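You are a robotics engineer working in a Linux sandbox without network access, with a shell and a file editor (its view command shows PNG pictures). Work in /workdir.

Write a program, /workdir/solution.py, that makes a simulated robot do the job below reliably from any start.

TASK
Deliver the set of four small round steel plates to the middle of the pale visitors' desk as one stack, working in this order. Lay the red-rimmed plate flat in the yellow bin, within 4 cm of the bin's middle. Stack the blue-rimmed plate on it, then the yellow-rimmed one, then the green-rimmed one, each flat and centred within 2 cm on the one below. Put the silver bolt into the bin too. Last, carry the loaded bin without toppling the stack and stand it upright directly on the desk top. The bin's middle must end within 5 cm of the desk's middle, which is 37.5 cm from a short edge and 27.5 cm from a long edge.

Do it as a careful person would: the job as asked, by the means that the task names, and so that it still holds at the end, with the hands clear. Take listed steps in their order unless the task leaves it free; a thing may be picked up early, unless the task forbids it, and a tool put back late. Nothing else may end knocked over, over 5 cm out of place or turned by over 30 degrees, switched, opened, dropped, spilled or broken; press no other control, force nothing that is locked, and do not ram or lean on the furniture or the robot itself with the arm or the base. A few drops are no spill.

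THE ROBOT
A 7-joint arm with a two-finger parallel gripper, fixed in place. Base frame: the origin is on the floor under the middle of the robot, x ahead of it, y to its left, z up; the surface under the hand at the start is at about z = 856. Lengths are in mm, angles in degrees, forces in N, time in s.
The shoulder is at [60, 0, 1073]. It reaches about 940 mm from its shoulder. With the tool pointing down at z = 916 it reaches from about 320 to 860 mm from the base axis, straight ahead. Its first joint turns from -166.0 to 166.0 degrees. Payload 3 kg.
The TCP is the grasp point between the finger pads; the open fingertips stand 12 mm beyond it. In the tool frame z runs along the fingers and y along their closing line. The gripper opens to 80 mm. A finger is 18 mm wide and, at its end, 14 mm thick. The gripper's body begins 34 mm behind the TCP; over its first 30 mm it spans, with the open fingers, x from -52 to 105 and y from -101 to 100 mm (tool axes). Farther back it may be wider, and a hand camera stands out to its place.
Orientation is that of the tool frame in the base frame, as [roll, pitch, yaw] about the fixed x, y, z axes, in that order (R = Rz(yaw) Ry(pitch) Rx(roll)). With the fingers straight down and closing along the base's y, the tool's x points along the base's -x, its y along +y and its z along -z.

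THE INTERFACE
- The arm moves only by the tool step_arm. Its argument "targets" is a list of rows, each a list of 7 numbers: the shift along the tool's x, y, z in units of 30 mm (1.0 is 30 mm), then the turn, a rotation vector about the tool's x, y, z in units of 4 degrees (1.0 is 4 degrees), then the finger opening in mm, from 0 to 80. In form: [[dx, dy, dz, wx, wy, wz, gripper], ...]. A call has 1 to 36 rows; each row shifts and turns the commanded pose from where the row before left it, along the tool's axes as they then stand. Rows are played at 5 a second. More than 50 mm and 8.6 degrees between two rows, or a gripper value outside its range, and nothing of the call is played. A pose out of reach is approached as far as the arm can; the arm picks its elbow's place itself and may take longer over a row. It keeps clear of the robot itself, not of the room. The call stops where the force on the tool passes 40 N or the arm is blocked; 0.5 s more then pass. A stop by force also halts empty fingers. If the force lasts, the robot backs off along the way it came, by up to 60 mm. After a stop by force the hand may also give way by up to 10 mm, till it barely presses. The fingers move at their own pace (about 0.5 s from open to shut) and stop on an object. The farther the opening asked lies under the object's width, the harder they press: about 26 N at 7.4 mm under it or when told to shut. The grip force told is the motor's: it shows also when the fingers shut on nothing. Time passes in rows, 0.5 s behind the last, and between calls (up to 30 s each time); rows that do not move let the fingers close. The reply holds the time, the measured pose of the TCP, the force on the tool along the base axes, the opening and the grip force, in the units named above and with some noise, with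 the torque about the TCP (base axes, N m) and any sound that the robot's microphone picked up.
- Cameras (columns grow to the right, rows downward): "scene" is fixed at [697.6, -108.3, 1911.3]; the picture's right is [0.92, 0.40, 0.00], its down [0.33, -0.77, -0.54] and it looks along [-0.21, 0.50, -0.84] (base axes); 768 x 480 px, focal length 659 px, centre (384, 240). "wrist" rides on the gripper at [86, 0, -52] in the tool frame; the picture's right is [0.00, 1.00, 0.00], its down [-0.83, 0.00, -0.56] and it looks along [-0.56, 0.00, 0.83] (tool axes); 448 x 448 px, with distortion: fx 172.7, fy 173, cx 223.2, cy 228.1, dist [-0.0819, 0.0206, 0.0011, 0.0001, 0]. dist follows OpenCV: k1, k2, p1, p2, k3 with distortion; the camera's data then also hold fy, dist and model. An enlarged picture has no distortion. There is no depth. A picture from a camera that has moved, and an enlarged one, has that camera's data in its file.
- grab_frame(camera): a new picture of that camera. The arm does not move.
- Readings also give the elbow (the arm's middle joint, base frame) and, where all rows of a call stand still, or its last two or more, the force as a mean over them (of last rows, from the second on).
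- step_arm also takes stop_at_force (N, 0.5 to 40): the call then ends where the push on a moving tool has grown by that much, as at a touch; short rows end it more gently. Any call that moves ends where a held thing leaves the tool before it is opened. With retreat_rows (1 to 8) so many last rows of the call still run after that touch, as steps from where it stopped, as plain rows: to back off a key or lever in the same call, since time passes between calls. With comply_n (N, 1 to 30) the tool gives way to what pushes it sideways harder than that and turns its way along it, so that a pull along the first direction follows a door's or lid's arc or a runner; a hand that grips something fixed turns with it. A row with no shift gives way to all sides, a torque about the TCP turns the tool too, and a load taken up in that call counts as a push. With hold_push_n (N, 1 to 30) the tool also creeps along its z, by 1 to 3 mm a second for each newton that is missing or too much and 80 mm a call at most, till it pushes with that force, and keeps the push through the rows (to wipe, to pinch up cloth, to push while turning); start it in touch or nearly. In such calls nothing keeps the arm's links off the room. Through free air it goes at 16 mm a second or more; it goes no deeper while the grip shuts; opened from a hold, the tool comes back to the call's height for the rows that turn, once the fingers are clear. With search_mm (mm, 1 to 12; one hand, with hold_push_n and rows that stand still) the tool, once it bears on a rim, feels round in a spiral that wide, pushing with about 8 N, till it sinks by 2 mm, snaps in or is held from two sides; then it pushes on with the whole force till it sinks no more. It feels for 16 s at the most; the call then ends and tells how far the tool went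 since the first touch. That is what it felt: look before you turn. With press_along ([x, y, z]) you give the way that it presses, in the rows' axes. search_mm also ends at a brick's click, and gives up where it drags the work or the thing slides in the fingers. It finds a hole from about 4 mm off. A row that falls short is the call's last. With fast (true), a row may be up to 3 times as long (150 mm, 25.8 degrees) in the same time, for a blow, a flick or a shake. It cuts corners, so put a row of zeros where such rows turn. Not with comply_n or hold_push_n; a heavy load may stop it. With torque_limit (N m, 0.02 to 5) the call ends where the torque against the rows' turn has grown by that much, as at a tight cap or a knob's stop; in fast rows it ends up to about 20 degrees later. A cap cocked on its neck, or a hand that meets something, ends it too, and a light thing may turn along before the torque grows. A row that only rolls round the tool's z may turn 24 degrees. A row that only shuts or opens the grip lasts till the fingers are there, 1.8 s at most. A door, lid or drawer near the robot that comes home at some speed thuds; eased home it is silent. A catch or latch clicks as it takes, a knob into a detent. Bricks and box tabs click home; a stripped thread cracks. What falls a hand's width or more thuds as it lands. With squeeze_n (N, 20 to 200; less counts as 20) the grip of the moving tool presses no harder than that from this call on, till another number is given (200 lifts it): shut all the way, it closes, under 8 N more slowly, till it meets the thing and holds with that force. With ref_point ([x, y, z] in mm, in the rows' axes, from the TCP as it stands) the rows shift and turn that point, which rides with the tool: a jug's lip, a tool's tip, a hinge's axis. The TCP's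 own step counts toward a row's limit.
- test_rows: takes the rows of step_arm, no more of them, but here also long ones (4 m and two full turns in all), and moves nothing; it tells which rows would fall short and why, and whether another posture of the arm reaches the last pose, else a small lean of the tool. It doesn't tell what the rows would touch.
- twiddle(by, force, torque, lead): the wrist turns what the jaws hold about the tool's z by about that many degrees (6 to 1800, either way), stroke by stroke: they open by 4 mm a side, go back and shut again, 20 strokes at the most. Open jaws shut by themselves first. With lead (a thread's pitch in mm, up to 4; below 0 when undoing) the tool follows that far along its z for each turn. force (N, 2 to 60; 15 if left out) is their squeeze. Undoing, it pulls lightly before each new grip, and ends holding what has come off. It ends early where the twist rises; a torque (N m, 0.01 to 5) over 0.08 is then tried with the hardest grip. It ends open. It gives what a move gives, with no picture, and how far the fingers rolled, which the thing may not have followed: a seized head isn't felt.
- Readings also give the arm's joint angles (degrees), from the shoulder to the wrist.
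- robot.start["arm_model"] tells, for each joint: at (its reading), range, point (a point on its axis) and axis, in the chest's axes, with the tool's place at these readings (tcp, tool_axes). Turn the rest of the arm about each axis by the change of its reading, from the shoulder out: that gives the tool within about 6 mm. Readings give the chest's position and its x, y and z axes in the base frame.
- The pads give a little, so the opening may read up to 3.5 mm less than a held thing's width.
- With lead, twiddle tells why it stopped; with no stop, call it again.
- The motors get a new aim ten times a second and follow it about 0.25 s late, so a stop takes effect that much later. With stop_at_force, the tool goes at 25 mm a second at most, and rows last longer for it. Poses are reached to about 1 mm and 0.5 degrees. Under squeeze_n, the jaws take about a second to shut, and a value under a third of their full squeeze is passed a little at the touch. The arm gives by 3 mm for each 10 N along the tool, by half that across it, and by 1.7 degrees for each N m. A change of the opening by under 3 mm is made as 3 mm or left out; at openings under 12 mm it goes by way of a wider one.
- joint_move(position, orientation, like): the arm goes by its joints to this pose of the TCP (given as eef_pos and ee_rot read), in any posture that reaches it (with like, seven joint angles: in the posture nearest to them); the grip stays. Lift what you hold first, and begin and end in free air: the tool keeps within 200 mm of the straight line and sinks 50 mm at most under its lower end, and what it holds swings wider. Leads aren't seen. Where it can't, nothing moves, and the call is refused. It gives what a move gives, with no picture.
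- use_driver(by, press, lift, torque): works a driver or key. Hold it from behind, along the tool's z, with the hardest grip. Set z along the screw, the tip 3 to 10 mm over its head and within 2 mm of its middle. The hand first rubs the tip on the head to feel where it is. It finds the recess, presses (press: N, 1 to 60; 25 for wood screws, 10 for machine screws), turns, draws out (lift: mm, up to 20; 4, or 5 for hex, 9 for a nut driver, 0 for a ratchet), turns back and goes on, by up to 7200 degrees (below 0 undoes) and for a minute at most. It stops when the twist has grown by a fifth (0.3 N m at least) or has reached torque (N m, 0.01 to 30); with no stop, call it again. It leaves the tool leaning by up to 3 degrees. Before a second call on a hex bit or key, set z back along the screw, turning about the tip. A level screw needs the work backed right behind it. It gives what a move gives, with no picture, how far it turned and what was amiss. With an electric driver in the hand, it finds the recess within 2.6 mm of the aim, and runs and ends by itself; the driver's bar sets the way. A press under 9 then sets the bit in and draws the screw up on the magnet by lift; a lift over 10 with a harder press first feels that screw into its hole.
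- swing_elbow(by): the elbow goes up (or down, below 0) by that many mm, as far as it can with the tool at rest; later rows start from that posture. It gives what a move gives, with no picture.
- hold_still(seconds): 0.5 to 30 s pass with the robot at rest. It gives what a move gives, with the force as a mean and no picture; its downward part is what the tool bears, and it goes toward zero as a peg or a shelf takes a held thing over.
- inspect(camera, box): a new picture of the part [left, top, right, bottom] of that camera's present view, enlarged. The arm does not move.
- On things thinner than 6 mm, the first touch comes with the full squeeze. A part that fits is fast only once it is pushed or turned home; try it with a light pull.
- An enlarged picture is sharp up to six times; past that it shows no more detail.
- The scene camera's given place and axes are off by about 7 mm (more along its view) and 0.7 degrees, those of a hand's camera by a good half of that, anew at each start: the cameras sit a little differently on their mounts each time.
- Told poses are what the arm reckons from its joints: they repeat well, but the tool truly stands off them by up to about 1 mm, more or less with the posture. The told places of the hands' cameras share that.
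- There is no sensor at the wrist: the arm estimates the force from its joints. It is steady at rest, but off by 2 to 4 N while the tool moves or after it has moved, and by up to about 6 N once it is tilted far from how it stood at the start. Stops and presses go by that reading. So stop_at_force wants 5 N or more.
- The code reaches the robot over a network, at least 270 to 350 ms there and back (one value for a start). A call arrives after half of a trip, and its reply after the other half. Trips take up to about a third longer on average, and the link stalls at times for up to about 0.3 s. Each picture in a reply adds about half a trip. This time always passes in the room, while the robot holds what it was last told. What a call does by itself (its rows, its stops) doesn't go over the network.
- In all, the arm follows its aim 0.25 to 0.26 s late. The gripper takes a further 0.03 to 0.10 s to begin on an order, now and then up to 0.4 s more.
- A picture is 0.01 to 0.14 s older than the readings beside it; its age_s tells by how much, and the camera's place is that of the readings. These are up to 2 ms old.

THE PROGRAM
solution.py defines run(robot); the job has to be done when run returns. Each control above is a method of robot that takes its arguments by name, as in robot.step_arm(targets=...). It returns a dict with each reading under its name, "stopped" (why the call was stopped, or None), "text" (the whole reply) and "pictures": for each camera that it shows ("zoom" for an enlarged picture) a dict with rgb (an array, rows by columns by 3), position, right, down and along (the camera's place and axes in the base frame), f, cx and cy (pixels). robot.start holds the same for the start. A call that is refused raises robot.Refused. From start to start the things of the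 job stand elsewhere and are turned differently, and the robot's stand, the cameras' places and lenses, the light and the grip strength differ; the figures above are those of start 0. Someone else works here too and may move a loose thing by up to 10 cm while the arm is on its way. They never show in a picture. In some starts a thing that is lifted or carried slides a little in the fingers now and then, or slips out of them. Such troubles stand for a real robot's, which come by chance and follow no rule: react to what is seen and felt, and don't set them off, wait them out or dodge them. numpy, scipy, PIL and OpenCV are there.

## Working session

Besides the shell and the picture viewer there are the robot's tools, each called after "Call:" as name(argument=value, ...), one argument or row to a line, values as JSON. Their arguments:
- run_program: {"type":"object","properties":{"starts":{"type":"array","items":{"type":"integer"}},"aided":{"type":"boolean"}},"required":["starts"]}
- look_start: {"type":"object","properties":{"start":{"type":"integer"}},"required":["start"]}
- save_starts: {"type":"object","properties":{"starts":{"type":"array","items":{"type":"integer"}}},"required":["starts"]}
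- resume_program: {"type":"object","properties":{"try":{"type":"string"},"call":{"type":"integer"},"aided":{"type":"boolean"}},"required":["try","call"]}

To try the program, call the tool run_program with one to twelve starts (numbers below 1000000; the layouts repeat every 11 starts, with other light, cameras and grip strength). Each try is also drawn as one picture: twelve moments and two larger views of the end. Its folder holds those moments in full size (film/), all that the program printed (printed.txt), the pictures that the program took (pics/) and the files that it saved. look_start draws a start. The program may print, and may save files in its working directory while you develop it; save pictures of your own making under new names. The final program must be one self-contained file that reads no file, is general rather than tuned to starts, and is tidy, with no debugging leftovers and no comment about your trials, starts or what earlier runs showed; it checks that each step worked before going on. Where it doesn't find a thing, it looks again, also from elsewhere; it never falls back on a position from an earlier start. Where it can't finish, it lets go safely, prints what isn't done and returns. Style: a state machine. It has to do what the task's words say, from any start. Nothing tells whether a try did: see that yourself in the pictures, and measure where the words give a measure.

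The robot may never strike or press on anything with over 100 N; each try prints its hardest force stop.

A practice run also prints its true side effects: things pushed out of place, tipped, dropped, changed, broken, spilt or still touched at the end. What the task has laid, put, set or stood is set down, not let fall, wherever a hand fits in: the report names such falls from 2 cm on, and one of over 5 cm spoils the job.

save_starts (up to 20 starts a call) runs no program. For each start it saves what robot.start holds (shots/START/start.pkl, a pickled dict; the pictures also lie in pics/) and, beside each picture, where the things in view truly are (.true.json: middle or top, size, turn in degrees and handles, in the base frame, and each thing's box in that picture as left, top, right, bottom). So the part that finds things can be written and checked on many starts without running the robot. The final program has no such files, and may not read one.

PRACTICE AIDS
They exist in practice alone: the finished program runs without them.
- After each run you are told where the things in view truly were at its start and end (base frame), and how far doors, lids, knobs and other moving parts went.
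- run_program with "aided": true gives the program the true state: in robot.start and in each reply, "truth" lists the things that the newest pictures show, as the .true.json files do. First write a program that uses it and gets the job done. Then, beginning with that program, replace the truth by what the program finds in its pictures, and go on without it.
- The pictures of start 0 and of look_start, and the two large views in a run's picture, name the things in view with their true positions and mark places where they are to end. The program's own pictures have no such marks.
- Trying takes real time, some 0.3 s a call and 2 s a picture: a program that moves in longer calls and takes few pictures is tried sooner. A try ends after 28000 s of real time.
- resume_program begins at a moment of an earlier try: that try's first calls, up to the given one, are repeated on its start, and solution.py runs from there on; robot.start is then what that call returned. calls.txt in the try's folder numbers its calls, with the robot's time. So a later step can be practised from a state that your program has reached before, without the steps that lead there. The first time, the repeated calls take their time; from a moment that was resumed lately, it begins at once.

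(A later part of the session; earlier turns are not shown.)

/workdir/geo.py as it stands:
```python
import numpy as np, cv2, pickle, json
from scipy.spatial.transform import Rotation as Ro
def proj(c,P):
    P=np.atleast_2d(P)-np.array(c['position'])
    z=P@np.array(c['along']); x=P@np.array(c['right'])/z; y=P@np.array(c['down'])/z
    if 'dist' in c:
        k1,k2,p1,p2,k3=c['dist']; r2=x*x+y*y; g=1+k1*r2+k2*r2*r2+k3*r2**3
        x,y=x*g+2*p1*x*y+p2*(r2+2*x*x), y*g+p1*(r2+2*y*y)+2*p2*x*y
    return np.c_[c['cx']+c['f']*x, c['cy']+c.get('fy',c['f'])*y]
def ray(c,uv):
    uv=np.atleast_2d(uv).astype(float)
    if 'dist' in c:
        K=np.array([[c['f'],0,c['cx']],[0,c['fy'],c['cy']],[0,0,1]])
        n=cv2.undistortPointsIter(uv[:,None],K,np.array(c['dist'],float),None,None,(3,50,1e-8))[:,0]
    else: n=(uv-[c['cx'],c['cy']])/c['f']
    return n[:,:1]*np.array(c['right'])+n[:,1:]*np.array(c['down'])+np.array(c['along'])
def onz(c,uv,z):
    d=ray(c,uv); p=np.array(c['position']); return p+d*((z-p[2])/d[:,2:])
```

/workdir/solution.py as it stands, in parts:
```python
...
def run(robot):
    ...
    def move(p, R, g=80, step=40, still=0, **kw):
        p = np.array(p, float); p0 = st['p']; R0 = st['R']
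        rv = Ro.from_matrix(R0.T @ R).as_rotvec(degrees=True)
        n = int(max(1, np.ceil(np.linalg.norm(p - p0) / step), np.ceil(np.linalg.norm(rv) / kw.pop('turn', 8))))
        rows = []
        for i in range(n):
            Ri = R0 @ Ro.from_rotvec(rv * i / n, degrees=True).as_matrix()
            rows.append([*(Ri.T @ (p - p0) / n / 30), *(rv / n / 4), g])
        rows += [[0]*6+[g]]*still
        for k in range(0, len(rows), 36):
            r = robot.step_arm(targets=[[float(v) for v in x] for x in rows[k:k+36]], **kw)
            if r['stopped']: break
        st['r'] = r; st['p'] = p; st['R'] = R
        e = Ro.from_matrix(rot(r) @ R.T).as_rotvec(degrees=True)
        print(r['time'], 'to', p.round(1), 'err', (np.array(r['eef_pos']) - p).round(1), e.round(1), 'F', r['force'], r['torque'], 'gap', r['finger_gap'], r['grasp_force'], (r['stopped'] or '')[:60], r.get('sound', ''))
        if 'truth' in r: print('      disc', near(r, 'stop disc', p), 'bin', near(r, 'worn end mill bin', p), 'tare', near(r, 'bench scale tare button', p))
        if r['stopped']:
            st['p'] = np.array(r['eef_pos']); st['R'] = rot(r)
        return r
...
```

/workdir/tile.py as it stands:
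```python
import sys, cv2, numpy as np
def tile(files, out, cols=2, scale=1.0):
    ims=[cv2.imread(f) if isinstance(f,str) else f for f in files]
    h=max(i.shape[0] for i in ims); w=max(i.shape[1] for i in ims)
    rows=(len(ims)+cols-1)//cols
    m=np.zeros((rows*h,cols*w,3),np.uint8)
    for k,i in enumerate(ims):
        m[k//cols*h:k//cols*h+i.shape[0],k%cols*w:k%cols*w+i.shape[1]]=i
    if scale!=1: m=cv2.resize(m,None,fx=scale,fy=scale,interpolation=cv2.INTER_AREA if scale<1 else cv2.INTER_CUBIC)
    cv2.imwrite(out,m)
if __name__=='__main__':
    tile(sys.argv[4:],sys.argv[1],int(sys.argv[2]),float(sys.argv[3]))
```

```bash
cd /workdir && head -20 runs/007_start0/printed.txt | cut -c1-170; P=runs/007_start0/pics; ls $P; python3 tile.py /tmp/a.png 3 1 $(ls $P/*wrist.png | tail -6); ls $P/*zoom.png
```

```text
132.7 to [ 689.2  311.6 1000. ] err [0.8 0.8 0.6] [0.2 0.1 0. ] F [0.6, 1.7, -0.8] [-0.2, 0.12, -0.05] gap 8.6 26.3  
      disc ([683.0, 363.0, 920.0], 0, 148.0) bin ([709.0, 371.0, 909.0], 0, -45.0) tare ([674.0, 258.0, 873.0], 2.0, None)
135.9 to [ 689.2  311.6 1000. ] err [0.3 0.8 0.6] [ 0.1  0.1 -0.3] F [0.1, 1.0, 0.1] [-0.11, 0.17, -0.14] gap 8.6 26.2  
      disc ([683.0, 363.0, 920.0], 0, 148.0) bin ([709.0, 371.0, 909.0], 0, -45.0) tare ([674.0, 258.0, 873.0], 2.0, None)
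138.7 to [689.2 311.6 905. ] err [ 0.7 -0.   0.6] [-0.   0.   0.2] F [0.2, 0.7, 0.6] [0.01, 0.13, -0.24] gap 8.6 26.1  
      disc ([684.0, 363.0, 896.0], 0, -69.0) bin ([709.0, 371.0, 909.0], 0, -45.0) tare ([674.0, 258.0, 873.0], 2.0, None)
141.0 to [689.2 311.6 896. ] err [0.4 0.4 0.5] [-0.1  0.1  0.2] F [-0.8, 1.1, 1.7] [-0.06, -0.15, -0.01] gap 8.6 26.2  
      disc ([683.0, 362.0, 884.0], 0, 38.0) bin ([709.0, 371.0, 909.0], 0, -45.0) tare ([674.0, 258.0, 873.0], 2.0, None)
142.3 to [689.2 311.6 896. ] err [0.5 0.3 0.7] [-0.   0.   0.2] F [-0.8, 1.1, 2.1] [-0.06, -0.16, -0.01] gap 15.7 0.1  
      disc ([683.0, 362.0, 884.0], 0, 38.0) bin ([709.0, 371.0, 909.0], 0, -45.0) tare ([674.0, 258.0, 873.0], 2.0, None)
144.7 to [ 689.2  311.6 1010. ] err [ 0.6  0.4 -0.3] [-0.   0.   0.2] F [0.7, 0.8, 0.1] [-0.07, 0.29, -0.15] gap 15.7 0.0  
      disc ([683.0, 366.0, 920.0], 0, 146.0) bin ([709.0, 371.0, 909.0], 0, -45.0) tare ([674.0, 258.0, 873.0], 2.0, None)
148.6 to [ 646.8  407.8 1010. ] err [ 0.   0.1 -0.2] [ 0.1 -0.1  0. ] F [1.7, 0.3, 0.8] [0.02, 0.24, -0.02] gap 23.7 0.1  
      disc ([683.0, 366.0, 920.0], 0, 146.0) bin ([709.0, 371.0, 909.0], 0, -45.0) tare ([674.0, 258.0, 873.0], 2.0, None)
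150.8 to [646.8 407.8 950. ] err [ 0.2  0.3 -0.1] [ 0.1 -0.1  0.3] F [0.0, 1.1, 1.8] [-0.2, 0.04, -0.12] gap 23.7 0.1  
      disc ([683.0, 366.0, 920.0], 0, 146.0) bin ([709.0, 371.0, 909.0], 0, -45.0) tare ([674.0, 258.0, 873.0], 2.0, None)
152.8 to [646.8 407.8 930. ] err [0.3 0.1 0.1] [ 0.1 -0.1  0.3] F [0.5, 1.7, 1.1] [-0.13, 0.05, -0.06] gap 23.7 0.0  
      disc ([683.0, 366.0, 920.0], 0, 146.0) bin ([709.0, 371.0, 909.0], 0, -45.0) tare ([674.0, 258.0, 873.0], 2.0, None)
155.2 to [646.8 407.8 930. ] err [0.2 0.3 0.4] [-0.4 -0.6  0.3] F [-0.2, 1.2, 1.8] [-0.4, -0.11, -0.08] gap 3.2 25.9  
      disc ([685.0, 364.0, 920.0], 0, 147.0) bin ([711.0, 369.0, 909.0], 0, -45.0) tare ([674.0, 258.0, 873.0], 2.0, None)
095_wrist.json
095_wrist.png
099_wrist.json
099_wrist.png
105_wrist.json
105_wrist.png
107_wrist.json
107_wrist.png
111_wrist.json
111_wrist.png
120_wrist.json
120_wrist.png
121_zoom.json
121_zoom.png
126_wrist.json
126_wrist.png
runs/007_start0/pics/121_zoom.png
```

View /tmp/a.png

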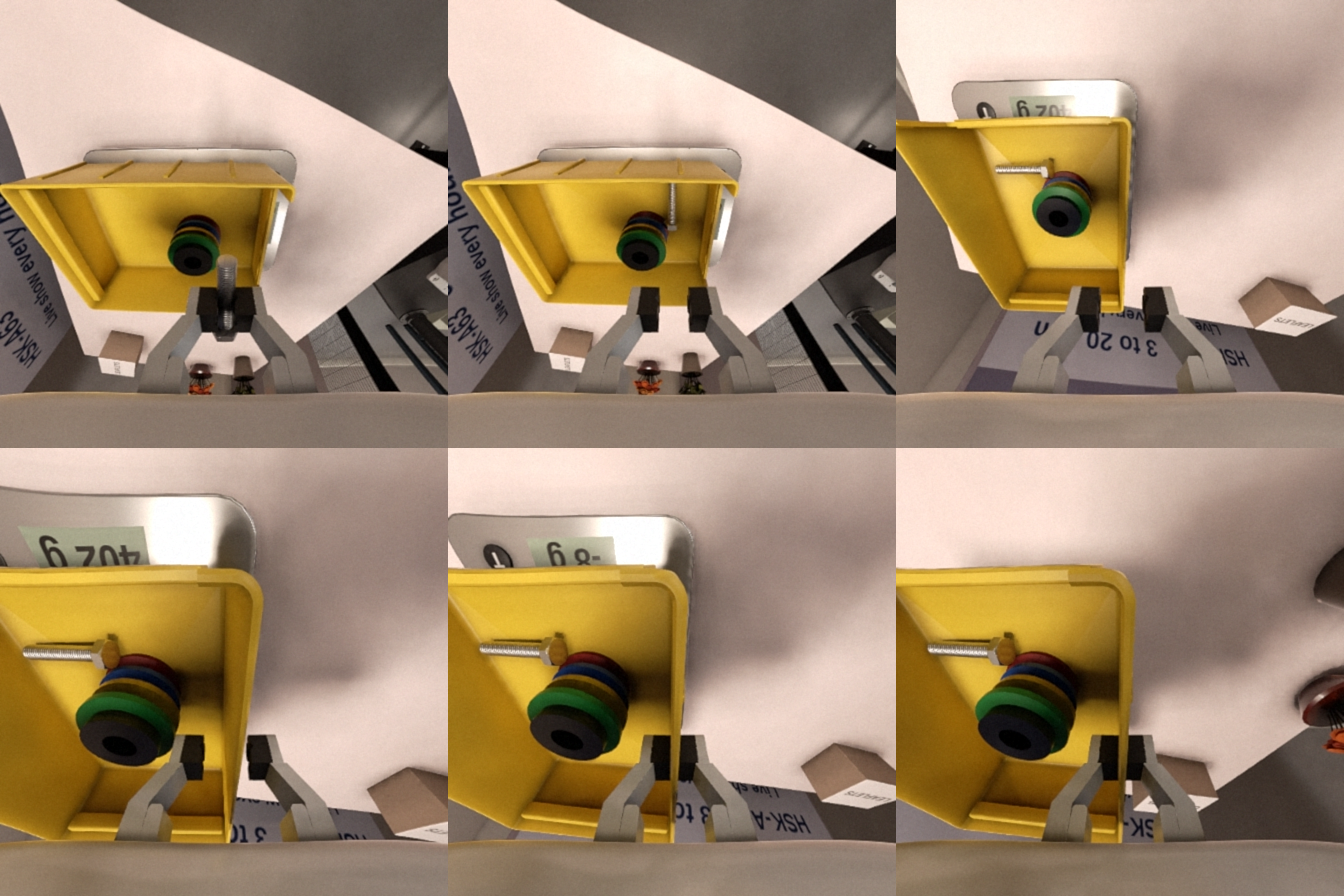

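```bash
cd /workdir && python3 - <<'EOF'
from geo import *
import os
def cam(s,n): return pickle.load(open(f'shots/{s}/start.pkl','rb'))['pictures'][n]
def tri(obs):
    A=np.zeros((3,3)); b=np.zeros(3)
    for c,uv in obs:
        d=ray(c,uv)[0]; d/=np.linalg.norm(d); M=np.eye(3)-np.outer(d,d); A+=M; b+=M@c['position']
    return np.linalg.solve(A,b)
a=np.array([np.cos(np.radians(116)),np.sin(np.radians(116))]); b=np.array([np.cos(np.radians(26)),np.sin(np.radians(26))])
def desk(P,C): return np.round([(P[:2]-C)@a,(P[:2]-C)@b,P[2]])
# banner foot on the floor, start 1 scene
print('banner foot',desk(onz(cam(1,'scene'),[509,474],0)[0],[501,484]), desk(onz(cam(1,'scene'),[520,478],0)[0],[501,484]))
print('left panel foot',desk(onz(cam(1,'scene'),[258,305],0)[0],[501,484]),desk(onz(cam(1,'scene'),[238,305],0)[0],[501,484]),onz(cam(1,'scene'),[258,305],0))
print('left panel foot',desk(onz(cam(0,'scene'),[258,315],0)[0],[537,519]),desk(onz(cam(0,'scene'),[235,315],0)[0],[537,519]),onz(cam(0,'scene'),[258,315],0))
print('left panel foot wrist',desk(onz(cam(9,'wrist'),[251,83],0)[0],[501,554]),desk(onz(cam(9,'wrist'),[255,94],0)[0],[501,554]),desk(onz(cam(9,'wrist'),[385,20],0)[0],[501,554]))
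for s in (0,1,8,12): 
    t=json.load(open(f'shots/{s}/pics/000_wrist.true.json'))
    print([ (x['name'],x.get('centre'),x.get('size')) for x in t['things'] if 'leaf' in x['name']])
ims=[cam(s,'scene')['rgb'][:,:,::-1] for s in (12,13,15,16)]
from tile import tile
tile(ims,'/tmp/a.png',2)
EOF
```

```text
banner foot [-288.  362.    0.] [-300.  396.    0.]
left panel foot [ 331. -533.    0.] [ 329. -609.    0.] [[-122.86096244  547.56608615    0.        ]]
left panel foot [ 330. -490.    0.] [ 333. -564.    0.] [[-48.27305787 600.35779754   0.        ]]
left panel foot wrist [ 322. -565.    0.] [ 324. -503.    0.] [1048. -501.    0.]
[]
[]
[]
[]
```

View /tmp/a.png

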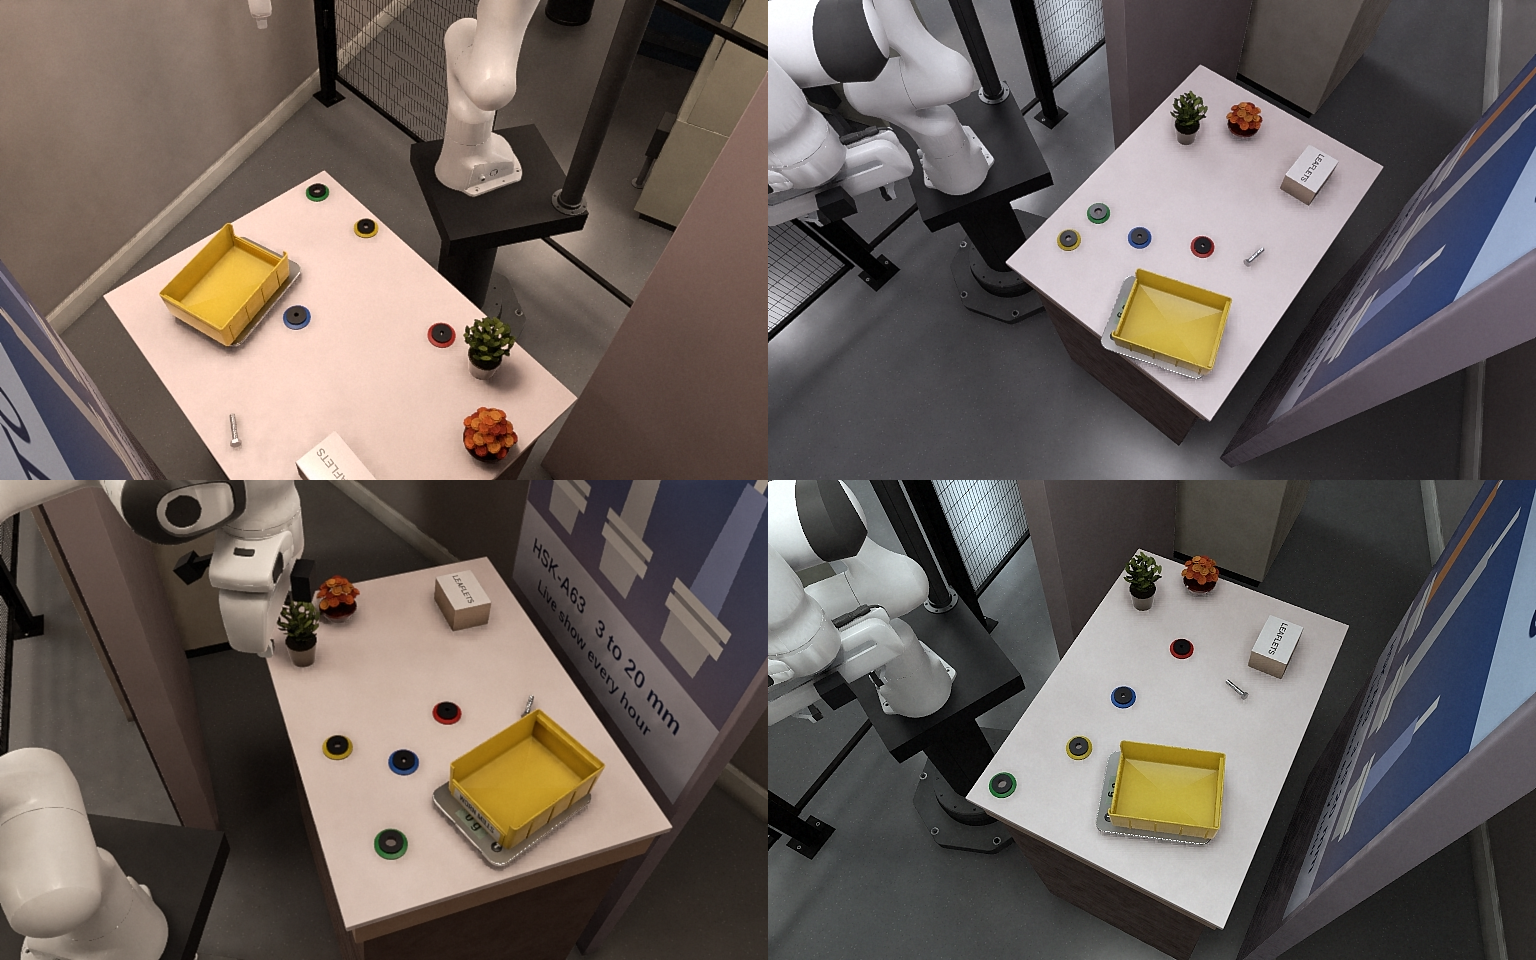

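```bash
cd /workdir && cat > aided.py <<'EOF'
import itertools, pickle
import numpy as np
from scipy.spatial.transform import Rotation

def unit(deg): return np.array([np.cos(np.radians(deg)), np.sin(np.radians(deg))])
def bearing(v): return np.degrees(np.arctan2(v[1], v[0]))
def wrap(a, period=360.0): return (a + period / 2) % period - period / 2
def pose(xy, z, yaw, pitch=0.0, roll=0.0): return np.array([xy[0], xy[1], z, yaw, pitch, roll], float)
def axes(q):
    return (Rotation.from_euler('xyz', [180, 0, q[3]], degrees=True) * Rotation.from_euler('YX', q[4:6], degrees=True)).as_matrix()
SHOULDER = np.array([60., 0, 1073])
def wrist_of(q):
    z = axes(q)[:, 2]; top = q[:3] - 207 * z; out = top - SHOULDER; out -= z * (out @ z)
    return top - 88 * out / np.linalg.norm(out)
def twist_of(q): return bearing(q[:2] - SHOULDER[:2]) + 180 - q[3]
def reachable(q): return np.linalg.norm(wrist_of(q) - SHOULDER) < 706 and -192 < twist_of(q) < 100

def hand(gap):
    h = gap / 2
    b = [(-22, 22, -102, 102, -60, -34), (-31, 31, -104, 106, -125, -60), (-52, -29, -15, 15, -83, -46), (84, 108, -15, 15, -80, -48),
         (74, 111, -15, 15, -84, -58), (28, 84, -7, 7, -100, -67), (-46, 46, -90, 46, -270, -110)]
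    for x, y0, y1, z0, z1 in ((9.5, h, h + 14, -6, 12), (10, h + 4, h + 20, -14, -6), (11, h + 8, h + 26, -34, -14)):
        b += [(-x, x, y0, y1, z0, z1), (-x, x, -y1, -y0, z0, z1)]
    return np.array(b, float).reshape(-1, 3, 2)
def block(x0, x1, y0, y1, z0, z1, s=5.):
    g = np.stack(np.meshgrid(*[np.linspace(a, b, int(np.ceil((b - a) / s)) + 1) for a, b in ((x0, x1), (y0, y1), (z0, z1))], indexing='ij'), -1)
    m = np.ones(g.shape[:3], bool); m[1:-1, 1:-1, 1:-1] = False
    return g[m]
def drum(r, z0, z1, s=5.):
    return np.array([[*(rr * unit(a)), z] for z in np.linspace(z0, z1, int(np.ceil((z1 - z0) / s)) + 1) for rr in ((r,) if z < z1 else np.arange(r, 0, -s)) for a in np.arange(0, 360, np.degrees(s / rr))])
def placed(pts, p, yaw=0.): return pts @ Rotation.from_euler('z', yaw, degrees=True).as_matrix().T + p
BIN = np.vstack([block(-100, 100, 71, 75, 0, 70), block(-100, 100, -75, -71, 0, 70), block(96, 100, -75, 75, 0, 70), block(84, 96, -71, 71, 55, 63),
                 block(-100, -96, -75, 75, 0, 39), block(-100, -96, 58, 75, 39, 70), block(-100, -96, -75, -58, 39, 70)])
PLATE = np.vstack([drum(27, 0, 5), drum(20, 5, 12)])
def box_gap(boxes, local):
    d = np.maximum(boxes[:, None, :, 0] - local, local - boxes[:, None, :, 1])
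    return (np.linalg.norm(np.maximum(d, 0), axis=2) + np.minimum(d.max(2), 0)).min()
CORNERS = np.array(list(itertools.product((0, 1), repeat=3)))

class Lost(Exception): pass

class Job:
    def __init__(s, robot):
        s.robot = robot; s.r = robot.start; s.q = pose(s.r['eef_pos'], s.r['eef_pos'][2], 180); s.log = []; s.T = {}; s.discs = None; s.g = 80
        s.note(robot.start); s.z = 856.; s.log.append(('start', robot.start)); s.scale = None
    def note(s, r):
        if 'truth' not in r: return
        d = [t for t in r['truth'] if t['name'] == 'stop disc']
        if len(d) == 4:
            old = s.discs; s.discs = d
        elif d and s.discs:
            old = list(s.discs)
            idx = min(itertools.combinations(range(4), len(d)), key=lambda c: sum(min(np.linalg.norm(np.subtract(s.discs[i]['centre'], t['centre'])), 150) for i, t in zip(c, d)))
            for i, t in zip(idx, d): s.discs[i] = t
        else: old = None
        for k in range(4 if old else 0):
            if np.linalg.norm(np.subtract(old[k]['centre'], s.discs[k]['centre'])[:2]) > 6 and k != getattr(s, 'cur', None): print('  MOVED disc', k, old[k]['centre'], s.discs[k]['centre'], 'tcp', s.q.round())
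        for t in r['truth']:
            n = t['name']
            if n != 'stop disc':
                if n in s.T and 'centre' in t and np.linalg.norm(np.subtract(t['centre'], s.T[n]['centre'])[:2]) > 4 and n != getattr(s, 'cur', None) and getattr(s, 'cur', None) != 'worn end mill bin': print('  MOVED', n, s.T[n]['centre'], t['centre'], t.get('yaw'), 'tcp', s.q.round())
                s.T[n] = t
    def look(s, tag, zoom=None):
        r = s.robot.grab_frame(camera='wrist'); s.note(r); r['read'] = {k: s.r[k] for k in ('eef_pos', 'ee_rot', 'finger_gap', 'time')}; r['discs'] = list(s.discs or []); r['T'] = dict(s.T); s.log.append((tag, r))
        if zoom is not None:
            c = r['pictures']['wrist']; d = zoom - c['position']; uu = c['cx'] + c['f'] * (d @ c['right']) / (d @ c['along']); vv = c['cy'] + c['f'] * (d @ c['down']) / (d @ c['along'])
            h = int(np.clip(c['f'] * 70 / (d @ c['along']), 38, 120)); uu, vv = np.clip([uu, vv], h, 448 - h).astype(int).tolist()
            z = s.robot.inspect(camera='wrist', box=[uu - h, vv - h, uu + h, vv + h]); z['read'] = r['read']; z['discs'] = r['discs']; z['T'] = r['T']; s.log.append((tag + '_zoom', z))
    def go(s, path, g=None, step=45., turn=8., still=0, **kw):
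        g = s.g = s.g if g is None else g
        path = np.atleast_2d(path); last = s.q; way = []
        for q in path:
            n = int(max(1, np.ceil(np.linalg.norm(q[:3] - last[:3]) / step), np.ceil(np.abs(q[3:] - last[3:]).sum() / turn)))
            way += [last + (q - last) * (i + 1) / n for i in range(n)]; last = q
        p, R = np.array(s.r['eef_pos']), Rotation.from_euler('xyz', s.r['ee_rot'], degrees=True).as_matrix(); rows = []
        for q in way:
            A = axes(q); rows.append([*(R.T @ (q[:3] - p) / 30), *(Rotation.from_matrix(R.T @ A).as_rotvec(degrees=True) / 4), g]); p, R = q[:3], A
        rows += [[0] * 6 + [g]] * still
        for k in range(0, len(rows), 36):
            s.r = s.robot.step_arm(targets=[[float(v) for v in x] for x in rows[k:k + 36]], **kw)
            if s.r['stopped']: break
        s.q = way[-1].copy()
        if s.r['stopped']:
            A = Rotation.from_euler('xyz', s.r['ee_rot'], degrees=True).as_matrix()
            s.q = min(way, key=lambda q: np.linalg.norm(q[:3] - s.r['eef_pos']) + 100 * np.abs(axes(q) - A).sum()).copy(); s.q[:3] = s.r['eef_pos']
        s.note(s.r)
        extra = [l for l in s.r['text'].split('\n') if not l.startswith(('time', 'eef', 'ee_', 'force', 'torque', 'finger', 'grasp', 'joint', 'elbow', 'chest'))]
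        print(s.r['time'], s.q.round().astype(int), 'err', (s.r['eef_pos'] - s.q[:3]).round(1), 'F', s.r['force'], s.r['finger_gap'], s.r['grasp_force'], 'j7', s.r['joint angles'][6], *extra, s.held())
        if s.r['stopped'] and 'left the tool' in s.r['stopped']: raise Lost
        return s.r
    def held(s):
        c = getattr(s, 'cur', None)
        if c is None: return ''
        t = s.discs[c] if isinstance(c, int) else s.T[c]
        return 'rel %s tilt %s' % ((axes(s.q).T @ (np.array(t['centre']) - s.r['eef_pos'])).round(), t['tilt'])
    def grip(s, g, n=1):
        s.g = g; s.r = s.robot.step_arm(targets=[[0.] * 6 + [g]] * n); s.note(s.r); print('   grip', s.r['finger_gap'], s.r['grasp_force'], s.r['stopped'] or '', s.held())
    def bin(s):
        t = s.T['worn end mill bin']; return np.array(t['centre']) - [0, 0, 35], t['yaw'] + 90.
    def cloud(s, skip=()):
        c = [placed(BIN, *s.bin())] if 'bin' not in skip else []
        if s.scale is None: s.scale = placed(block(-128, 92, -85, 85, -18, 0, 8), *s.bin())
        c.append(s.scale)
        c += [placed(PLATE, np.array(t['centre']) - [0, 0, 6]) for k, t in enumerate(s.discs) if k not in skip]
        for n, t in s.T.items():
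            if n in ('potted plant', 'bowl of dried flowers'): c.append(placed(drum(t['size'][0] / 2 + 8, 0, t['size'][2] + 5, 8), [*t['centre'][:2], 856]))
            if n == 'leaflet box' or (n == 'bolt' and n not in skip):
                h = np.array(t['size']) / 2; c.append(placed(block(-h[0], h[0], -h[1], h[1], -h[2], h[2], 6), t['centre'], t['yaw']))
        return np.vstack(c)
    def room(s, q, boxes, cloud):
        R = axes(q); near = cloud[(np.abs(cloud[:, :2] - q[:2]).max(1) < 260) & (cloud[:, 2] > q[2] - 75)]
        best = 60.
        if len(near): best = min(best, box_gap(boxes, (near - q[:3]) @ R), np.linalg.norm(near - wrist_of(q), axis=1).min() - 70)
        pts = np.take_along_axis(boxes[:7, None], CORNERS[None, :, :, None], 3).reshape(-1, 3) @ R.T + q[:3]
        return min(best, pts[:, 2].min() - s.z, 325 - ((pts[:, :2] - s.C) @ s.b).max())
    def route(s, goal, boxes, cloud, lowest, margin=12):
        n = int(max(np.linalg.norm(goal[:2] - s.q[:2]) / 15, np.abs(goal[3:] - s.q[3:]).sum() / 6)) + 2
        way = np.linspace(s.q, goal, n)
        for q in way:
            q[2] = lowest
            while q[2] < s.z + 230 and s.room(q, boxes, cloud) < margin: q[2] += 6
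        z = way[:, 2]; z = np.max([z, np.r_[z[1:], z[-1]], np.r_[z[0], z[:-1]]], 0)
        z = np.max(z[None] - 12 * np.abs(np.arange(n)[:, None] - np.arange(n)), 1); way[:, 2] = z
        return way
    def reach(s, q):
        q = q.copy()
        while np.linalg.norm(wrist_of(q) - SHOULDER) > 700: q[:2] -= 5 * unit(bearing(q[:2] - SHOULDER[:2]))
        return q
    def travel(s, goal, g):
        top = max(s.z + 200, goal[2])
        a = s.q.copy(); a[2] = max(a[2], s.z + 200); b = goal.copy(); b[2] = top
        s.go([s.reach(a)], step=30); s.go([s.reach(b), goal], g)
    def survey(s):
        t = s.T['visitor counter']; s.C = np.array(t['top'][:2]); s.a = unit(t['yaw'] + 180); s.b = unit(t['yaw'] + 90); w = t['yaw'] + 270
        for k, (da, db, z, yaw, pitch) in enumerate([(0, -110, 340, 0, 0), (110, -70, 320, -60, 0), (0, 70, 260, 150, -25), (-130, 0, 300, 90, -10)][i] for i in (1, 0, 3, 2)):
            q = s.reach(pose(s.C + da * s.a + db * s.b, s.z + z, w + yaw, -pitch)); s.go(q, 80); s.look('survey%d' % k)
    def choose(s, cands, gap, cloud, want=14):
        best = None
        for cost, q in sorted(cands, key=lambda c: c[0]):
            if best and cost - want > best[0]: break
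            up = q.copy(); up[2] += 60
            if not (reachable(q) and reachable(up)): continue
            c = s.room(q, hand(gap), cloud); v = cost - min(c, want) + (100 if c < 4 else 0)
            if best is None or v < best[0]: best = (v, q, c)
        print('  chose', best[1].round(), 'room', round(best[2], 1)); return best[1]
    def plate(s, k):
        s.cur = None
        for _ in range(4):
            P = np.array(s.discs[k]['centre'])
            q = s.choose([(abs(y - 135) / 30, pose(P, P[2] + 14, y)) for y in range(90, 440, 10)], 60, s.cloud([k]))
            up = s.reach(q + [0, 0, 170, 0, 0, 0]); s.travel(up, 80); s.look('hover%d' % k, P)
            if np.linalg.norm(P - s.discs[k]['centre']) > 3: continue
            s.go(q + [0, 0, 60, 0, 0, 0], 60); s.look('near%d' % k)
            if np.linalg.norm(P - s.discs[k]['centre']) <= 3: break
        s.go(q + [0, 0, 14, 0, 0, 0], step=25); s.go(q, step=7); s.cur = k; s.grip(0); s.look('grip%d' % k)
        B, yaw = s.bin(); T = B[:2] - 23 * unit(yaw) + 16 * unit(yaw + 90) if k == 0 else np.array(s.discs[k - 1]['centre'][:2])
        top = B[2] + 4 if k == 0 else s.discs[k - 1]['centre'][2] + 6
        goal = pose(T, top + 20.5, yaw + 90)
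        boxes = np.vstack([hand(38), np.array([[[-27, 27], [-27, 27], [8, 20.]]])])
        s.go(s.route(goal, boxes, s.cloud([k]), s.z + 40), step=25)
        s.look('held%d' % k)
        s.go(goal + [0, 0, 6, 0, 0, 0], step=15); s.go(goal, step=2); s.grip(48); s.cur = None
        s.go(goal + [0, 0, 70 - 6 * k, 0, 0, 0], step=20); s.look('placed%d' % k, np.array([*T, top]))
        s.go(pose(B[:2] - 75 * unit(yaw), s.z + 190, yaw + 180), 80); s.look('front%d' % k, np.array([*T, top]))
    def bolt(s):
        for _ in range(3):
            s.cur = None
            for _ in range(4):
                t = s.T['bolt']; P = np.array(t['centre'])
                cands = [(abs(m) / 3 + abs(p) / 3 + 15 * bool(p) + abs(y + m - 315) / 100, pose(P[:2] + (12 * np.sin(np.radians(p)) - 6 * np.sign(p)) * -unit(y + m), s.z + 1.5 + 12 * np.cos(np.radians(p)) + 9.5 * abs(np.sin(np.radians(p))), y + m, p))
                         for y in t['yaw'] + 180 * np.arange(-1, 5) for m in (0, -15, 15, -30, 30, -42, 42) for p in (0, 15, 25, 32, 38, -15, -25)]
                q = s.choose(cands, 50, s.cloud(['bolt']))
                up = s.reach(q + [0, 0, 170, 0, 0, 0]); s.travel(up, 80); s.look('hoverbolt', P)
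                if np.linalg.norm(P - s.T['bolt']['centre']) > 3: continue
                s.go(q + [0, 0, 60, 0, 0, 0], 50); s.look('nearbolt', P)
                if np.linalg.norm(P - s.T['bolt']['centre']) <= 3: break
            s.go(q + [0, 0, 14, 0, 0, 0], step=25); s.go(q, step=7); s.cur = 'bolt'; s.grip(0); s.look('gripbolt')
            boxes = np.vstack([hand(16), np.array([[[-30, 30], [-10, 10], [-4, 13.]]])])
            if q[4] == 0: break
            goal = q.copy(); goal[:2] = s.C + 50 * s.b + 40 * s.a
            s.go(s.route(goal, boxes, s.cloud(['bolt']), q[2] + 20), step=25); s.go(goal + [0, 0, 6, 0, 0, 0], step=15); s.go(goal, step=2); s.grip(30); s.cur = None; s.go(goal + [0, 0, 60, 0, 0, 0]); s.look('fetched')
        B, yaw = s.bin(); cloud = s.cloud(['bolt']); cloud = cloud[cloud[:, 2] > B[2] + 3]
        def at(v, u, y): return pose(B[:2] + v * unit(yaw) - u * unit(yaw + 90), B[2] + 4 + 17, yaw + 270 + y)
        opts = [(min(s.room(at(*o), boxes, cloud), min(s.room(at(*o) + [0, 0, dz, 0, 0, 0], boxes, cloud) for dz in (20, 35))), o) for o in itertools.product(range(-64, -44, 4), range(22, 42, 4), (-20, -10, 0, 10, 20))]
        c, o = max(opts); print('  bolt place', c, o); goal = at(*o)
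        s.go(s.route(goal, boxes, cloud, s.z + 35), step=25); s.look('heldbolt')
        s.go(goal + [0, 0, 6, 0, 0, 0], step=15); s.go(goal, step=2); s.grip(16); s.cur = None
        s.go(goal + [0, 0, 100, 0, 0, 0], step=20); s.look('placedbolt')
    def carry(s):
        s.cur = None
        B, yaw = s.bin()
        s.travel(pose(B[:2] - 75 * unit(yaw), s.z + 190, yaw + 180), 80); s.look('loaded', B + [0, 0, 20])
        B, yaw = s.bin(); G = B[:2] - 18 * unit(yaw) + 73 * unit(yaw + 90)
        q = pose(G, B[2] + 52, yaw + 180); print('  room', s.room(q, hand(20), s.cloud(['bin'])))
        s.go(q + [0, 0, 70, 0, 0, 0], 20); s.look('wall'); s.go(q + [0, 0, 30, 0, 0, 0], step=20); s.go(q, step=10); s.cur = 'worn end mill bin'; s.grip(0, 3)
        s.go(q + [0, 0, 22, 0, 0, 0], step=3, still=3); s.look('lifted')
        y2 = bearing(s.b) + 5; G2 = s.C - 18 * unit(y2) + 73 * unit(y2 + 90); q2 = pose(G2, q[2] + 22, y2 + 180); print('  room', s.room(q2 - [0, 0, 40, 0, 0, 0], hand(20), s.cloud(['bin', 0, 1, 2, 3, 'bolt'])))
        s.go(q2, step=10, turn=1.5); s.look('carried')
        q2[2] = s.z + 52; s.go(q2, step=3, still=3); s.grip(20); s.cur = None; s.go(q2 + [0, 0, 100, 0, 0, 0], step=15)
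        s.go(pose(s.C - 75 * unit(y2), s.z + 190, y2 + 180), 80); s.look('end', np.array([*s.C, 880]))

def run(robot):
    j = Job(robot)
    try:
        j.survey()
        for step in [lambda k=k: j.plate(k) for k in range(4)] + [j.bolt, j.carry]:
            for _ in range(3):
                try:
                    step(); break
                except Lost:
                    print('LOST'); j.look('lost'); j.robot.hold_still(seconds=1); j.go(j.q + [0, 0, 60, 0, 0, 0], 80); j.look('lost2')
                    t = j.discs[j.cur] if isinstance(j.cur, int) else j.T[j.cur]; print('  LOST now', t, j.discs)
                    if t['tilt'] > 8 or (j.cur != 'worn end mill bin' and t['centre'][2] > 870): return
    finally:
        pickle.dump(j.log, open('log.pkl', 'wb'))
EOF
python3 - <<'EOF'
import sys; sys.path.insert(0,'/workdir')
from aided import *
print(axes(pose((0,0),0,0,30)).round(2))
EOF
cp aided.py solution.py
```

```text
[[ 0.87  0.    0.5 ]
 [ 0.   -1.   -0.  ]
 [ 0.5   0.   -0.87]]
```

Call:
run_program(
  starts=[0,1,2],
  aided=true,
)

```text
start 0: the program ran to its end; ended at 118 s after 80 calls; force stops 0; side effects: none; picture: runs/008_start0/film.png
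truly, at the start (base frame, mm): stop disc middle [349.0, 530.0, 862.0], turned -151.0 degrees; mill bin top [709.0, 371.0, 879.0], turned -45.0 degrees; stop disc middle [515.0, 582.0, 862.0], turned -4.0 degrees; stop disc middle [413.0, 246.0, 862.0], turned -5.0 degrees; stop disc middle [496.0, 282.0, 862.0], turned 147.0 degrees; bolt middle [431.0, 438.0, 865.0], turned 142.0 degrees; worn end mill bin middle [709.0, 371.0, 910.0], turned -45.0 degrees; visitor counter top [537.0, 519.0, 856.0], turned -64.0 degrees; potted plant middle [282.0, 633.0, 933.0], turned -45.0 degrees; bowl of dried flowers middle [325.0, 771.0, 911.0], turned -45.0 degrees
truly, at the end (base frame, mm): stop disc middle [682.0, 366.0, 884.0], turned 157.0 degrees; mill bin top [709.0, 371.0, 878.0], turned -45.0 degrees; stop disc middle [682.0, 365.0, 896.0], turned -14.0 degrees; stop disc middle [463.0, 269.0, 869.0], turned -3.0 degrees; stop disc middle [496.0, 282.0, 862.0], turned 147.0 degrees; bolt middle [431.0, 438.0, 865.0], turned 142.0 degrees; worn end mill bin middle [708.0, 371.0, 909.0], turned -45.0 degrees; visitor counter top [537.0, 519.0, 856.0], turned -64.0 degrees; bench scale tare button middle [674.0, 258.0, 874.0], slid to 1.4 (shut 0.0, open 2.0); bench scale middle [696.0, 358.0, 865.0], turned -45.0 degrees; potted plant middle [282.0, 633.0, 933.0], turned -45.0 degrees
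truly, parts that move: bench scale tare button slides from 0 (shut) to 2 (open) mm: 0.2 at the start, 0.2 to 1.4 on the way, 1.4 at the end
4] F [0.1, 0.7, 1.3] 79.4 0.1 j7 91.2 
74.2 [515 582 936 140   0   0] err [-0.1 -0.4 -0.2] F [-0.9, 1.8, 0.5] 59.5 0.0 j7 91.0 
76.0 [515 582 890 140   0   0] err [-0.2  0.   0.7] F [0.4, 0.7, 0.2] 59.5 0.0 j7 91.3 
77.3 [515 582 876 140   0   0] err [-0.5 -0.1 -0.9] F [-0.5, 1.4, 0.8] 59.5 0.1 j7 90.9 
   grip 38.7 25.9  rel [-0.  1. 13.] tilt 0
85.6 [682 366 968 135   0   0] err [ 0.7 -0.1  0.1] F [-0.3, 1.2, 0.0] 38.1 24.2 j7 73.2 rel [-0.  0. 13.] tilt 0
87.9 [682 366 918 135   0   0] err [-0.2 -0.1  0.2] F [0.2, -0.2, 0.2] 38.1 24.4 j7 72.6 rel [-0.  0. 14.] tilt 0
89.3 [682 366 912 135   0   0] err [ 0.2 -0.1 -1.2] F [1.7, -0.2, 0.9] 38.1 24.0 j7 73.4 rel [-1. -0. 13.] tilt 0
   grip 48.3 0.1  rel [-0. -1. 14.] tilt 0
92.3 [682 366 976 135   0   0] err [-0.4 -0.2  0.2] F [-0.8, 0.7, -2.1] 48.3 0.1 j7 73.4 
96.6 [ 656  318 1046  225    0    0] err [ 0.1 -0.5  0.2] F [1.0, 2.1, -0.1] 80.0 0.0 j7 -15.3 
  chose [413. 246. 876. 130.   0.   0.] room 19.0
98.8 [ 656  318 1056  225    0    0] err [0.1 0.6 0.4] F [-0.7, 0.0, -0.5] 80.0 0.1 j7 -15.4 
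102.3 [ 413  246 1046  130    0    0] err [-0.1 -0.7  0.1] F [0.4, 0.0, 3.1] 80.0 0.0 j7 83.2 
104.8 [413 246 936 130   0   0] err [ 0.4  0.9 -0.3] F [0.3, 2.1, 2.0] 60.2 0.2 j7 83.7 
106.6 [413 246 890 130   0   0] err [-0.5  0.2 -0.6] F [0.5, -0.7, 2.6] 60.2 0.1 j7 84.2 
107.9 [413 246 876 130   0   0] err [0.6 0.  0.1] F [0.2, 1.3, 1.6] 60.2 0.0 j7 85.3 
   grip 39.0 26.1  rel [ 0. -0. 14.] tilt 0
114.1 [498 283 928 132   0   0] err [0. 0. 0.] F [0.1, -0.9, 0.7] 0.0 0.1 j7 82.5 stopped in row 8: the held thing left the tool; the commanded pose is now the measured one rel [ 12. -36.  59.] tilt 18
LOST
117.7 [498 283 988 132   0   0] err [-0.2  0.   0.4] F [0.4, -0.9, -1.1] 80.0 0.1 j7 81.5 rel [ 12. -36. 120.] tilt 18
  LOST now {'name': 'stop disc', 'centre': [463.0, 269.0, 869.0], 'size': [54.0, 54.0, 12.0], 'yaw': -3.0, 'tilt': 18, 'foot_top_z': [853.0, 886.0]} [{'name': 'stop disc', 'centre': [682.0, 366.0, 884.0], 'size': [54.0, 54.0, 12.0], 'yaw': 157.0, 'tilt': 0, 'foot_top_z': [878.0, 891.0]}, {'name': 'stop disc', 'centre': [682.0, 365.0, 896.0], 'size': [54.0, 54.0, 12.0], 'yaw': -14.0, 'tilt': 0, 'foot_top_z': [890.0, 903.0]}, {'name': 'stop disc', 'centre': [463.0, 269.0, 869.0], 'size': [54.0, 54.0, 12.0], 'yaw': -3.0, 'tilt': 18, 'foot_top_z': [853.0, 886.0]}, {'name': 'stop disc', 'centre': [496.0, 282.0, 862.0], 'size': [54.0, 54.0, 12.0], 'yaw': 147.0, 'tilt': 0, 'foot_top_z': [856.0, 868.0]}]

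start 1: the program ran to its end; ended at 229 s after 146 calls; force stops 0; side effects: none; picture: runs/008_start1/film.png
truly, at the start (base frame, mm): stop disc middle [292.0, 520.0, 862.0], turned 52.0 degrees; mill bin top [668.0, 340.0, 879.0], turned -45.0 degrees; stop disc middle [553.0, 415.0, 862.0], turned 119.0 degrees; stop disc middle [370.0, 226.0, 862.0], turned -158.0 degrees; stop disc middle [453.0, 97.0, 862.0], turned 23.0 degrees; bolt middle [693.0, 614.0, 865.0], turned -89.0 degrees; worn end mill bin middle [668.0, 341.0, 910.0], turned -45.0 degrees; visitor counter top [501.0, 484.0, 856.0], turned -64.0 degrees; potted plant middle [241.0, 603.0, 933.0], turned -45.0 degrees
truly, at the end (base frame, mm): stop disc middle [471.0, 486.0, 866.0], turned 23.0 degrees; mill bin top [499.0, 485.0, 860.0], turned -59.0 degrees; stop disc middle [471.0, 486.0, 878.0], turned 110.0 degrees; stop disc middle [422.0, 149.0, 862.0], turned -154.0 degrees; stop disc middle [422.0, 149.0, 874.0], turned 28.0 degrees; bolt middle [461.0, 432.0, 869.0], turned -60.0 degrees; worn end mill bin middle [499.0, 485.0, 891.0], turned -59.0 degrees; visitor counter top [501.0, 484.0, 856.0], turned -64.0 degrees; potted plant middle [250.0, 612.0, 933.0], turned -43.0 degrees; bench scale middle [655.0, 328.0, 865.0], turned -45.0 degrees; bench scale tare button middle [633.0, 228.0, 875.0], slid to -0.0 (shut 0.0, open 2.0); leaflet box middle [540.0, 745.0, 886.0], turned -64.0 degrees; bowl of dried flowers middle [285.0, 740.0, 911.0], turned -45.0 degrees
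truly, parts that move: bench scale tare button slides from 0 (shut) to 2 (open) mm: 0.2 at the start, -0 to 2 on the way, -0 at the end
 err [-0.9  0.2 -0.7] F [1.6, -0.8, -1.1] 29.6 0.0 j7 -138.0 
  chose [526. 539. 870. 228.   0.   0.] room 47.5
162.3 [ 528  542 1056  409   32    0] err [ 0.3 -0.3  0.5] F [0.0, -1.1, -1.3] 29.6 0.0 j7 -151.8 
168.9 [ 526  539 1040  228    0    0] err [0.4 0.6 0. ] F [1.3, -0.4, 1.0] 80.1 0.1 j7 9.3 
172.2 [526 539 930 228   0   0] err [-0.4  0.3  1.1] F [0.7, 1.1, 0.3] 50.0 0.1 j7 10.6 
174.6 [526 539 884 228   0   0] err [ 0.2 -0.4 -0.2] F [1.4, 1.0, 1.0] 50.0 0.1 j7 11.5 
176.6 [526 539 870 228   0   0] err [0.  0.8 0.1] F [0.7, 0.3, 2.6] 50.0 0.5 j7 11.6 
   grip 8.3 42.1  rel [1. 1. 5.] tilt 1
  bolt place 2.000000000000014 (-60, 26, 0)
187.9 [644 280 933 315   0   0] err [ 0.2 -0.6 -1.2] F [2.1, 1.0, 0.6] 8.7 42.0 j7 -94.7 rel [0. 1. 5.] tilt 1
189.8 [644 280 901 315   0   0] err [-0.1  0.  -0.6] F [0.6, 0.1, 1.4] 8.7 42.1 j7 -93.8 rel [0. 0. 5.] tilt 1
191.2 [644 280 895 315   0   0] err [ 0.  -0.1  0.6] F [0.1, -0.7, 1.0] 8.7 42.9 j7 -94.0 rel [0. 0. 6.] tilt 1
   grip 15.6 0.0  rel [ 0. -0.  9.] tilt 0
194.4 [644 280 995 315   0   0] err [-0.2  0.  -0.8] F [0.3, -1.1, -0.2] 15.6 0.0 j7 -97.0 
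196.4 [ 644  280 1056  315    0    0] err [ 0.  -0.2  0. ] F [-0.6, 1.9, 0.5] 15.6 0.0 j7 -99.5 
199.9 [ 615  288 1046  225    0    0] err [0.5 0.6 0.7] F [1.3, -0.1, 0.6] 79.6 0.0 j7 -11.8 
  room 18.639883965220992
202.5 [604 380 996 225   0   0] err [-0.1  0.   0.1] F [1.0, 0.5, 1.3] 20.2 0.0 j7 -0.8 
204.3 [604 380 956 225   0   0] err [-0.5  0.4 -0.2] F [1.1, -0.2, 2.7] 20.2 0.0 j7 0.5 
205.7 [604 380 926 225   0   0] err [ 0.4 -0.1  0.6] F [0.9, -1.3, 2.0] 20.2 0.1 j7 1.2 
   grip 3.1 41.9  rel [-18. -72.  18.] tilt 0
210.4 [604 380 948 225   0   0] err [ 0.5  0.3 -0.7] F [2.4, 1.7, -3.4] 2.9 42.3 j7 0.2 mean force: [2.17, 1.3, -3.21] rel [-17. -71.  23.] tilt 4
  room 60.0
  MOVED disc 0 [638.0, 338.0, 901.0] [471.0, 487.0, 902.0] tcp [448. 537. 948. 211.   0.   0.]
  MOVED disc 1 [638.0, 337.0, 913.0] [471.0, 486.0, 914.0] tcp [448. 537. 948. 211.   0.   0.]
216.4 [448 537 948 211   0   0] err [-0.1 -0.8 -0.6] F [1.6, 0.3, -2.5] 2.9 41.9 j7 34.3 rel [-17. -71.  21.] tilt 3
221.4 [448 537 908 211   0   0] err [-0.7  0.4  1.9] F [1.4, 1.7, 2.9] 2.9 42.8 j7 36.3 mean force: [1.06, 1.13, 3.11] rel [-17. -72.  18.] tilt 1
   grip 19.9 0.0  rel [-17. -71.  19.] tilt 0
225.8 [ 448  537 1008  211    0    0] err [ 1.5 -3.  -1.6] F [0.2, -0.3, 1.4] 19.9 0.1 j7 30.9 
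227.4 [ 437  445 1046  211    0    0] err [ 0.1 -0.3 -0.5] F [1.0, 1.9, 1.4] 79.7 0.3 j7 22.5

start 2: the program ran to its end; ended at 284 s after 191 calls; force stops 0; side effects: none; picture: runs/008_start2/film.png
truly, at the start (base frame, mm): stop disc middle [584.0, 437.0, 862.0], turned -76.0 degrees; mill bin top [723.0, 285.0, 879.0], turned -45.0 degrees; stop disc middle [501.0, 321.0, 862.0], turned -58.0 degrees; stop disc middle [436.0, 175.0, 862.0], turned -40.0 degrees; stop disc middle [402.0, 262.0, 862.0], turned 9.0 degrees; bolt middle [657.0, 529.0, 865.0], turned 106.0 degrees; worn end mill bin middle [724.0, 286.0, 910.0], turned -45.0 degrees; visitor counter top [501.0, 484.0, 856.0], turned -64.0 degrees; potted plant middle [296.0, 548.0, 933.0], turned -45.0 degrees; bowl of dried flowers middle [340.0, 685.0, 911.0], turned -45.0 degrees
truly, at the end (base frame, mm): stop disc middle [473.0, 488.0, 866.0], turned -81.0 degrees; mill bin top [501.0, 485.0, 860.0], turned -59.0 degrees; stop disc middle [472.0, 488.0, 878.0], turned -70.0 degrees; stop disc middle [471.0, 488.0, 890.0], turned -37.0 degrees; stop disc middle [472.0, 487.0, 902.0], turned 7.0 degrees; bolt middle [468.0, 430.0, 869.0], turned 119.0 degrees; worn end mill bin middle [501.0, 485.0, 891.0], turned -59.0 degrees; visitor counter top [501.0, 484.0, 856.0], turned -64.0 degrees; potted plant middle [296.0, 548.0, 933.0], turned -45.0 degrees; bowl of dried flowers middle [340.0, 685.0, 911.0], turned -45.0 degrees; leaflet box middle [540.0, 745.0, 886.0], turned -64.0 degrees; bench scale middle [710.0, 273.0, 865.0], turned -45.0 degrees; bench scale tare button middle [689.0, 173.0, 875.0], slid to -0.0 (shut 0.0, open 2.0)
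truly, parts that move: bench scale tare button slides from 0 (shut) to 2 (open) mm: 0.2 at the start, -0 to 2 on the way, -0 at the end
 285    0    0] err [0.6 0.  1.1] F [1.4, 1.3, -0.1] 80.0 0.1 j7 -44.6 
223.3 [529 539 930 285   0   0] err [-0.8 -0.1 -0.6] F [-0.5, 1.5, 0.1] 49.9 0.1 j7 -42.8 
225.9 [529 539 884 285   0   0] err [-0.1 -0.2 -0.7] F [0.0, 1.3, 0.9] 49.9 0.1 j7 -42.0 
227.2 [529 539 870 285   0   0] err [0.4 0.4 1. ] F [-0.1, 1.6, 1.2] 49.9 0.1 j7 -41.2 
   grip 8.5 25.0  rel [ 0. -1.  5.] tilt 0
  bolt place 2.0734328749785162 (-56, 30, 0)
240.3 [705 224 963 315   0   0] err [ 0.2  0.1 -1. ] F [-0.6, 0.8, 0.9] 8.7 25.3 j7 -102.5 rel [-0. -1.  7.] tilt 4
242.7 [705 224 901 315   0   0] err [-0.4 -0.3  0.2] F [0.4, 1.1, 0.7] 8.7 25.0 j7 -100.8 rel [ 0. -1.  6.] tilt 4
244.2 [705 224 895 315   0   0] err [ 0.4 -0.1  0.5] F [0.2, 0.4, 0.4] 8.7 25.3 j7 -99.9 rel [-1. -1.  6.] tilt 4
   grip 15.8 0.1  rel [ 0. -0.  8.] tilt 0
247.6 [705 224 995 315   0   0] err [ 0.2  0.3 -0.5] F [0.2, 0.2, 0.7] 15.8 0.0 j7 -102.9 
249.8 [ 705  224 1056  315    0    0] err [-0.1  0.4 -0.3] F [-0.9, 1.3, -0.6] 15.8 0.0 j7 -104.0 
253.2 [ 670  232 1046  225    0    0] err [ 0.7 -0.3  0.6] F [-1.1, 1.3, 1.9] 79.8 0.0 j7 -17.5 
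  room 4.357730031277637
255.8 [659 324 996 225   0   0] err [-0.3  0.3 -0.5] F [-0.4, 1.5, 0.3] 20.4 0.0 j7 -7.8 
257.6 [659 324 956 225   0   0] err [ 0.1 -0.6  0.2] F [-0.4, 0.9, 1.4] 20.4 0.0 j7 -6.5 
259.2 [659 324 926 225   0   0] err [-0.3  0.3 -0.4] F [-0.3, 1.1, 0.3] 20.4 0.1 j7 -5.6 
   grip 3.1 25.3  rel [-19. -72.  17.] tilt 0
264.0 [659 324 948 225   0   0] err [0.6 0.1 0.4] F [0.5, 0.7, -5.7] 3.0 24.8 j7 -6.8 mean force: [-0.1, 0.71, -5.66] rel [-18. -70.  22.] tilt 4
  room 17.754467433713273
  MOVED disc 0 [693.0, 284.0, 902.0] [471.0, 490.0, 902.0] tcp [448. 537. 948. 211.   0.   0.]
  MOVED disc 1 [693.0, 284.0, 914.0] [471.0, 490.0, 914.0] tcp [448. 537. 948. 211.   0.   0.]
  MOVED disc 2 [693.0, 283.0, 926.0] [470.0, 489.0, 926.0] tcp [448. 537. 948. 211.   0.   0.]
  MOVED disc 3 [694.0, 282.0, 938.0] [471.0, 488.0, 938.0] tcp [448. 537. 948. 211.   0.   0.]
271.5 [448 537 948 211   0   0] err [-1.1 -0.2 -0.6] F [1.0, -0.5, -5.5] 3.1 24.9 j7 34.0 rel [-19. -71.  21.] tilt 4
276.5 [448 537 908 211   0   0] err [-0.1 -0.   1.3] F [0.1, 1.6, 0.3] 3.0 24.9 j7 36.1 mean force: [-0.09, 2.39, 0.11] rel [-18. -73.  17.] tilt 1
   grip 19.9 0.0  rel [-18. -72.  19.] tilt 0
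281.0 [ 448  537 1008  211    0    0] err [ 1.9 -3.2 -2.5] F [-1.3, 0.5, 0.0] 19.9 0.0 j7 30.7 
282.6 [ 437  445 1046  211    0    0] err [-0.  -0.7  0.7] F [0.2, 1.8, 1.1] 80.0 0.1 j7 22.4
```

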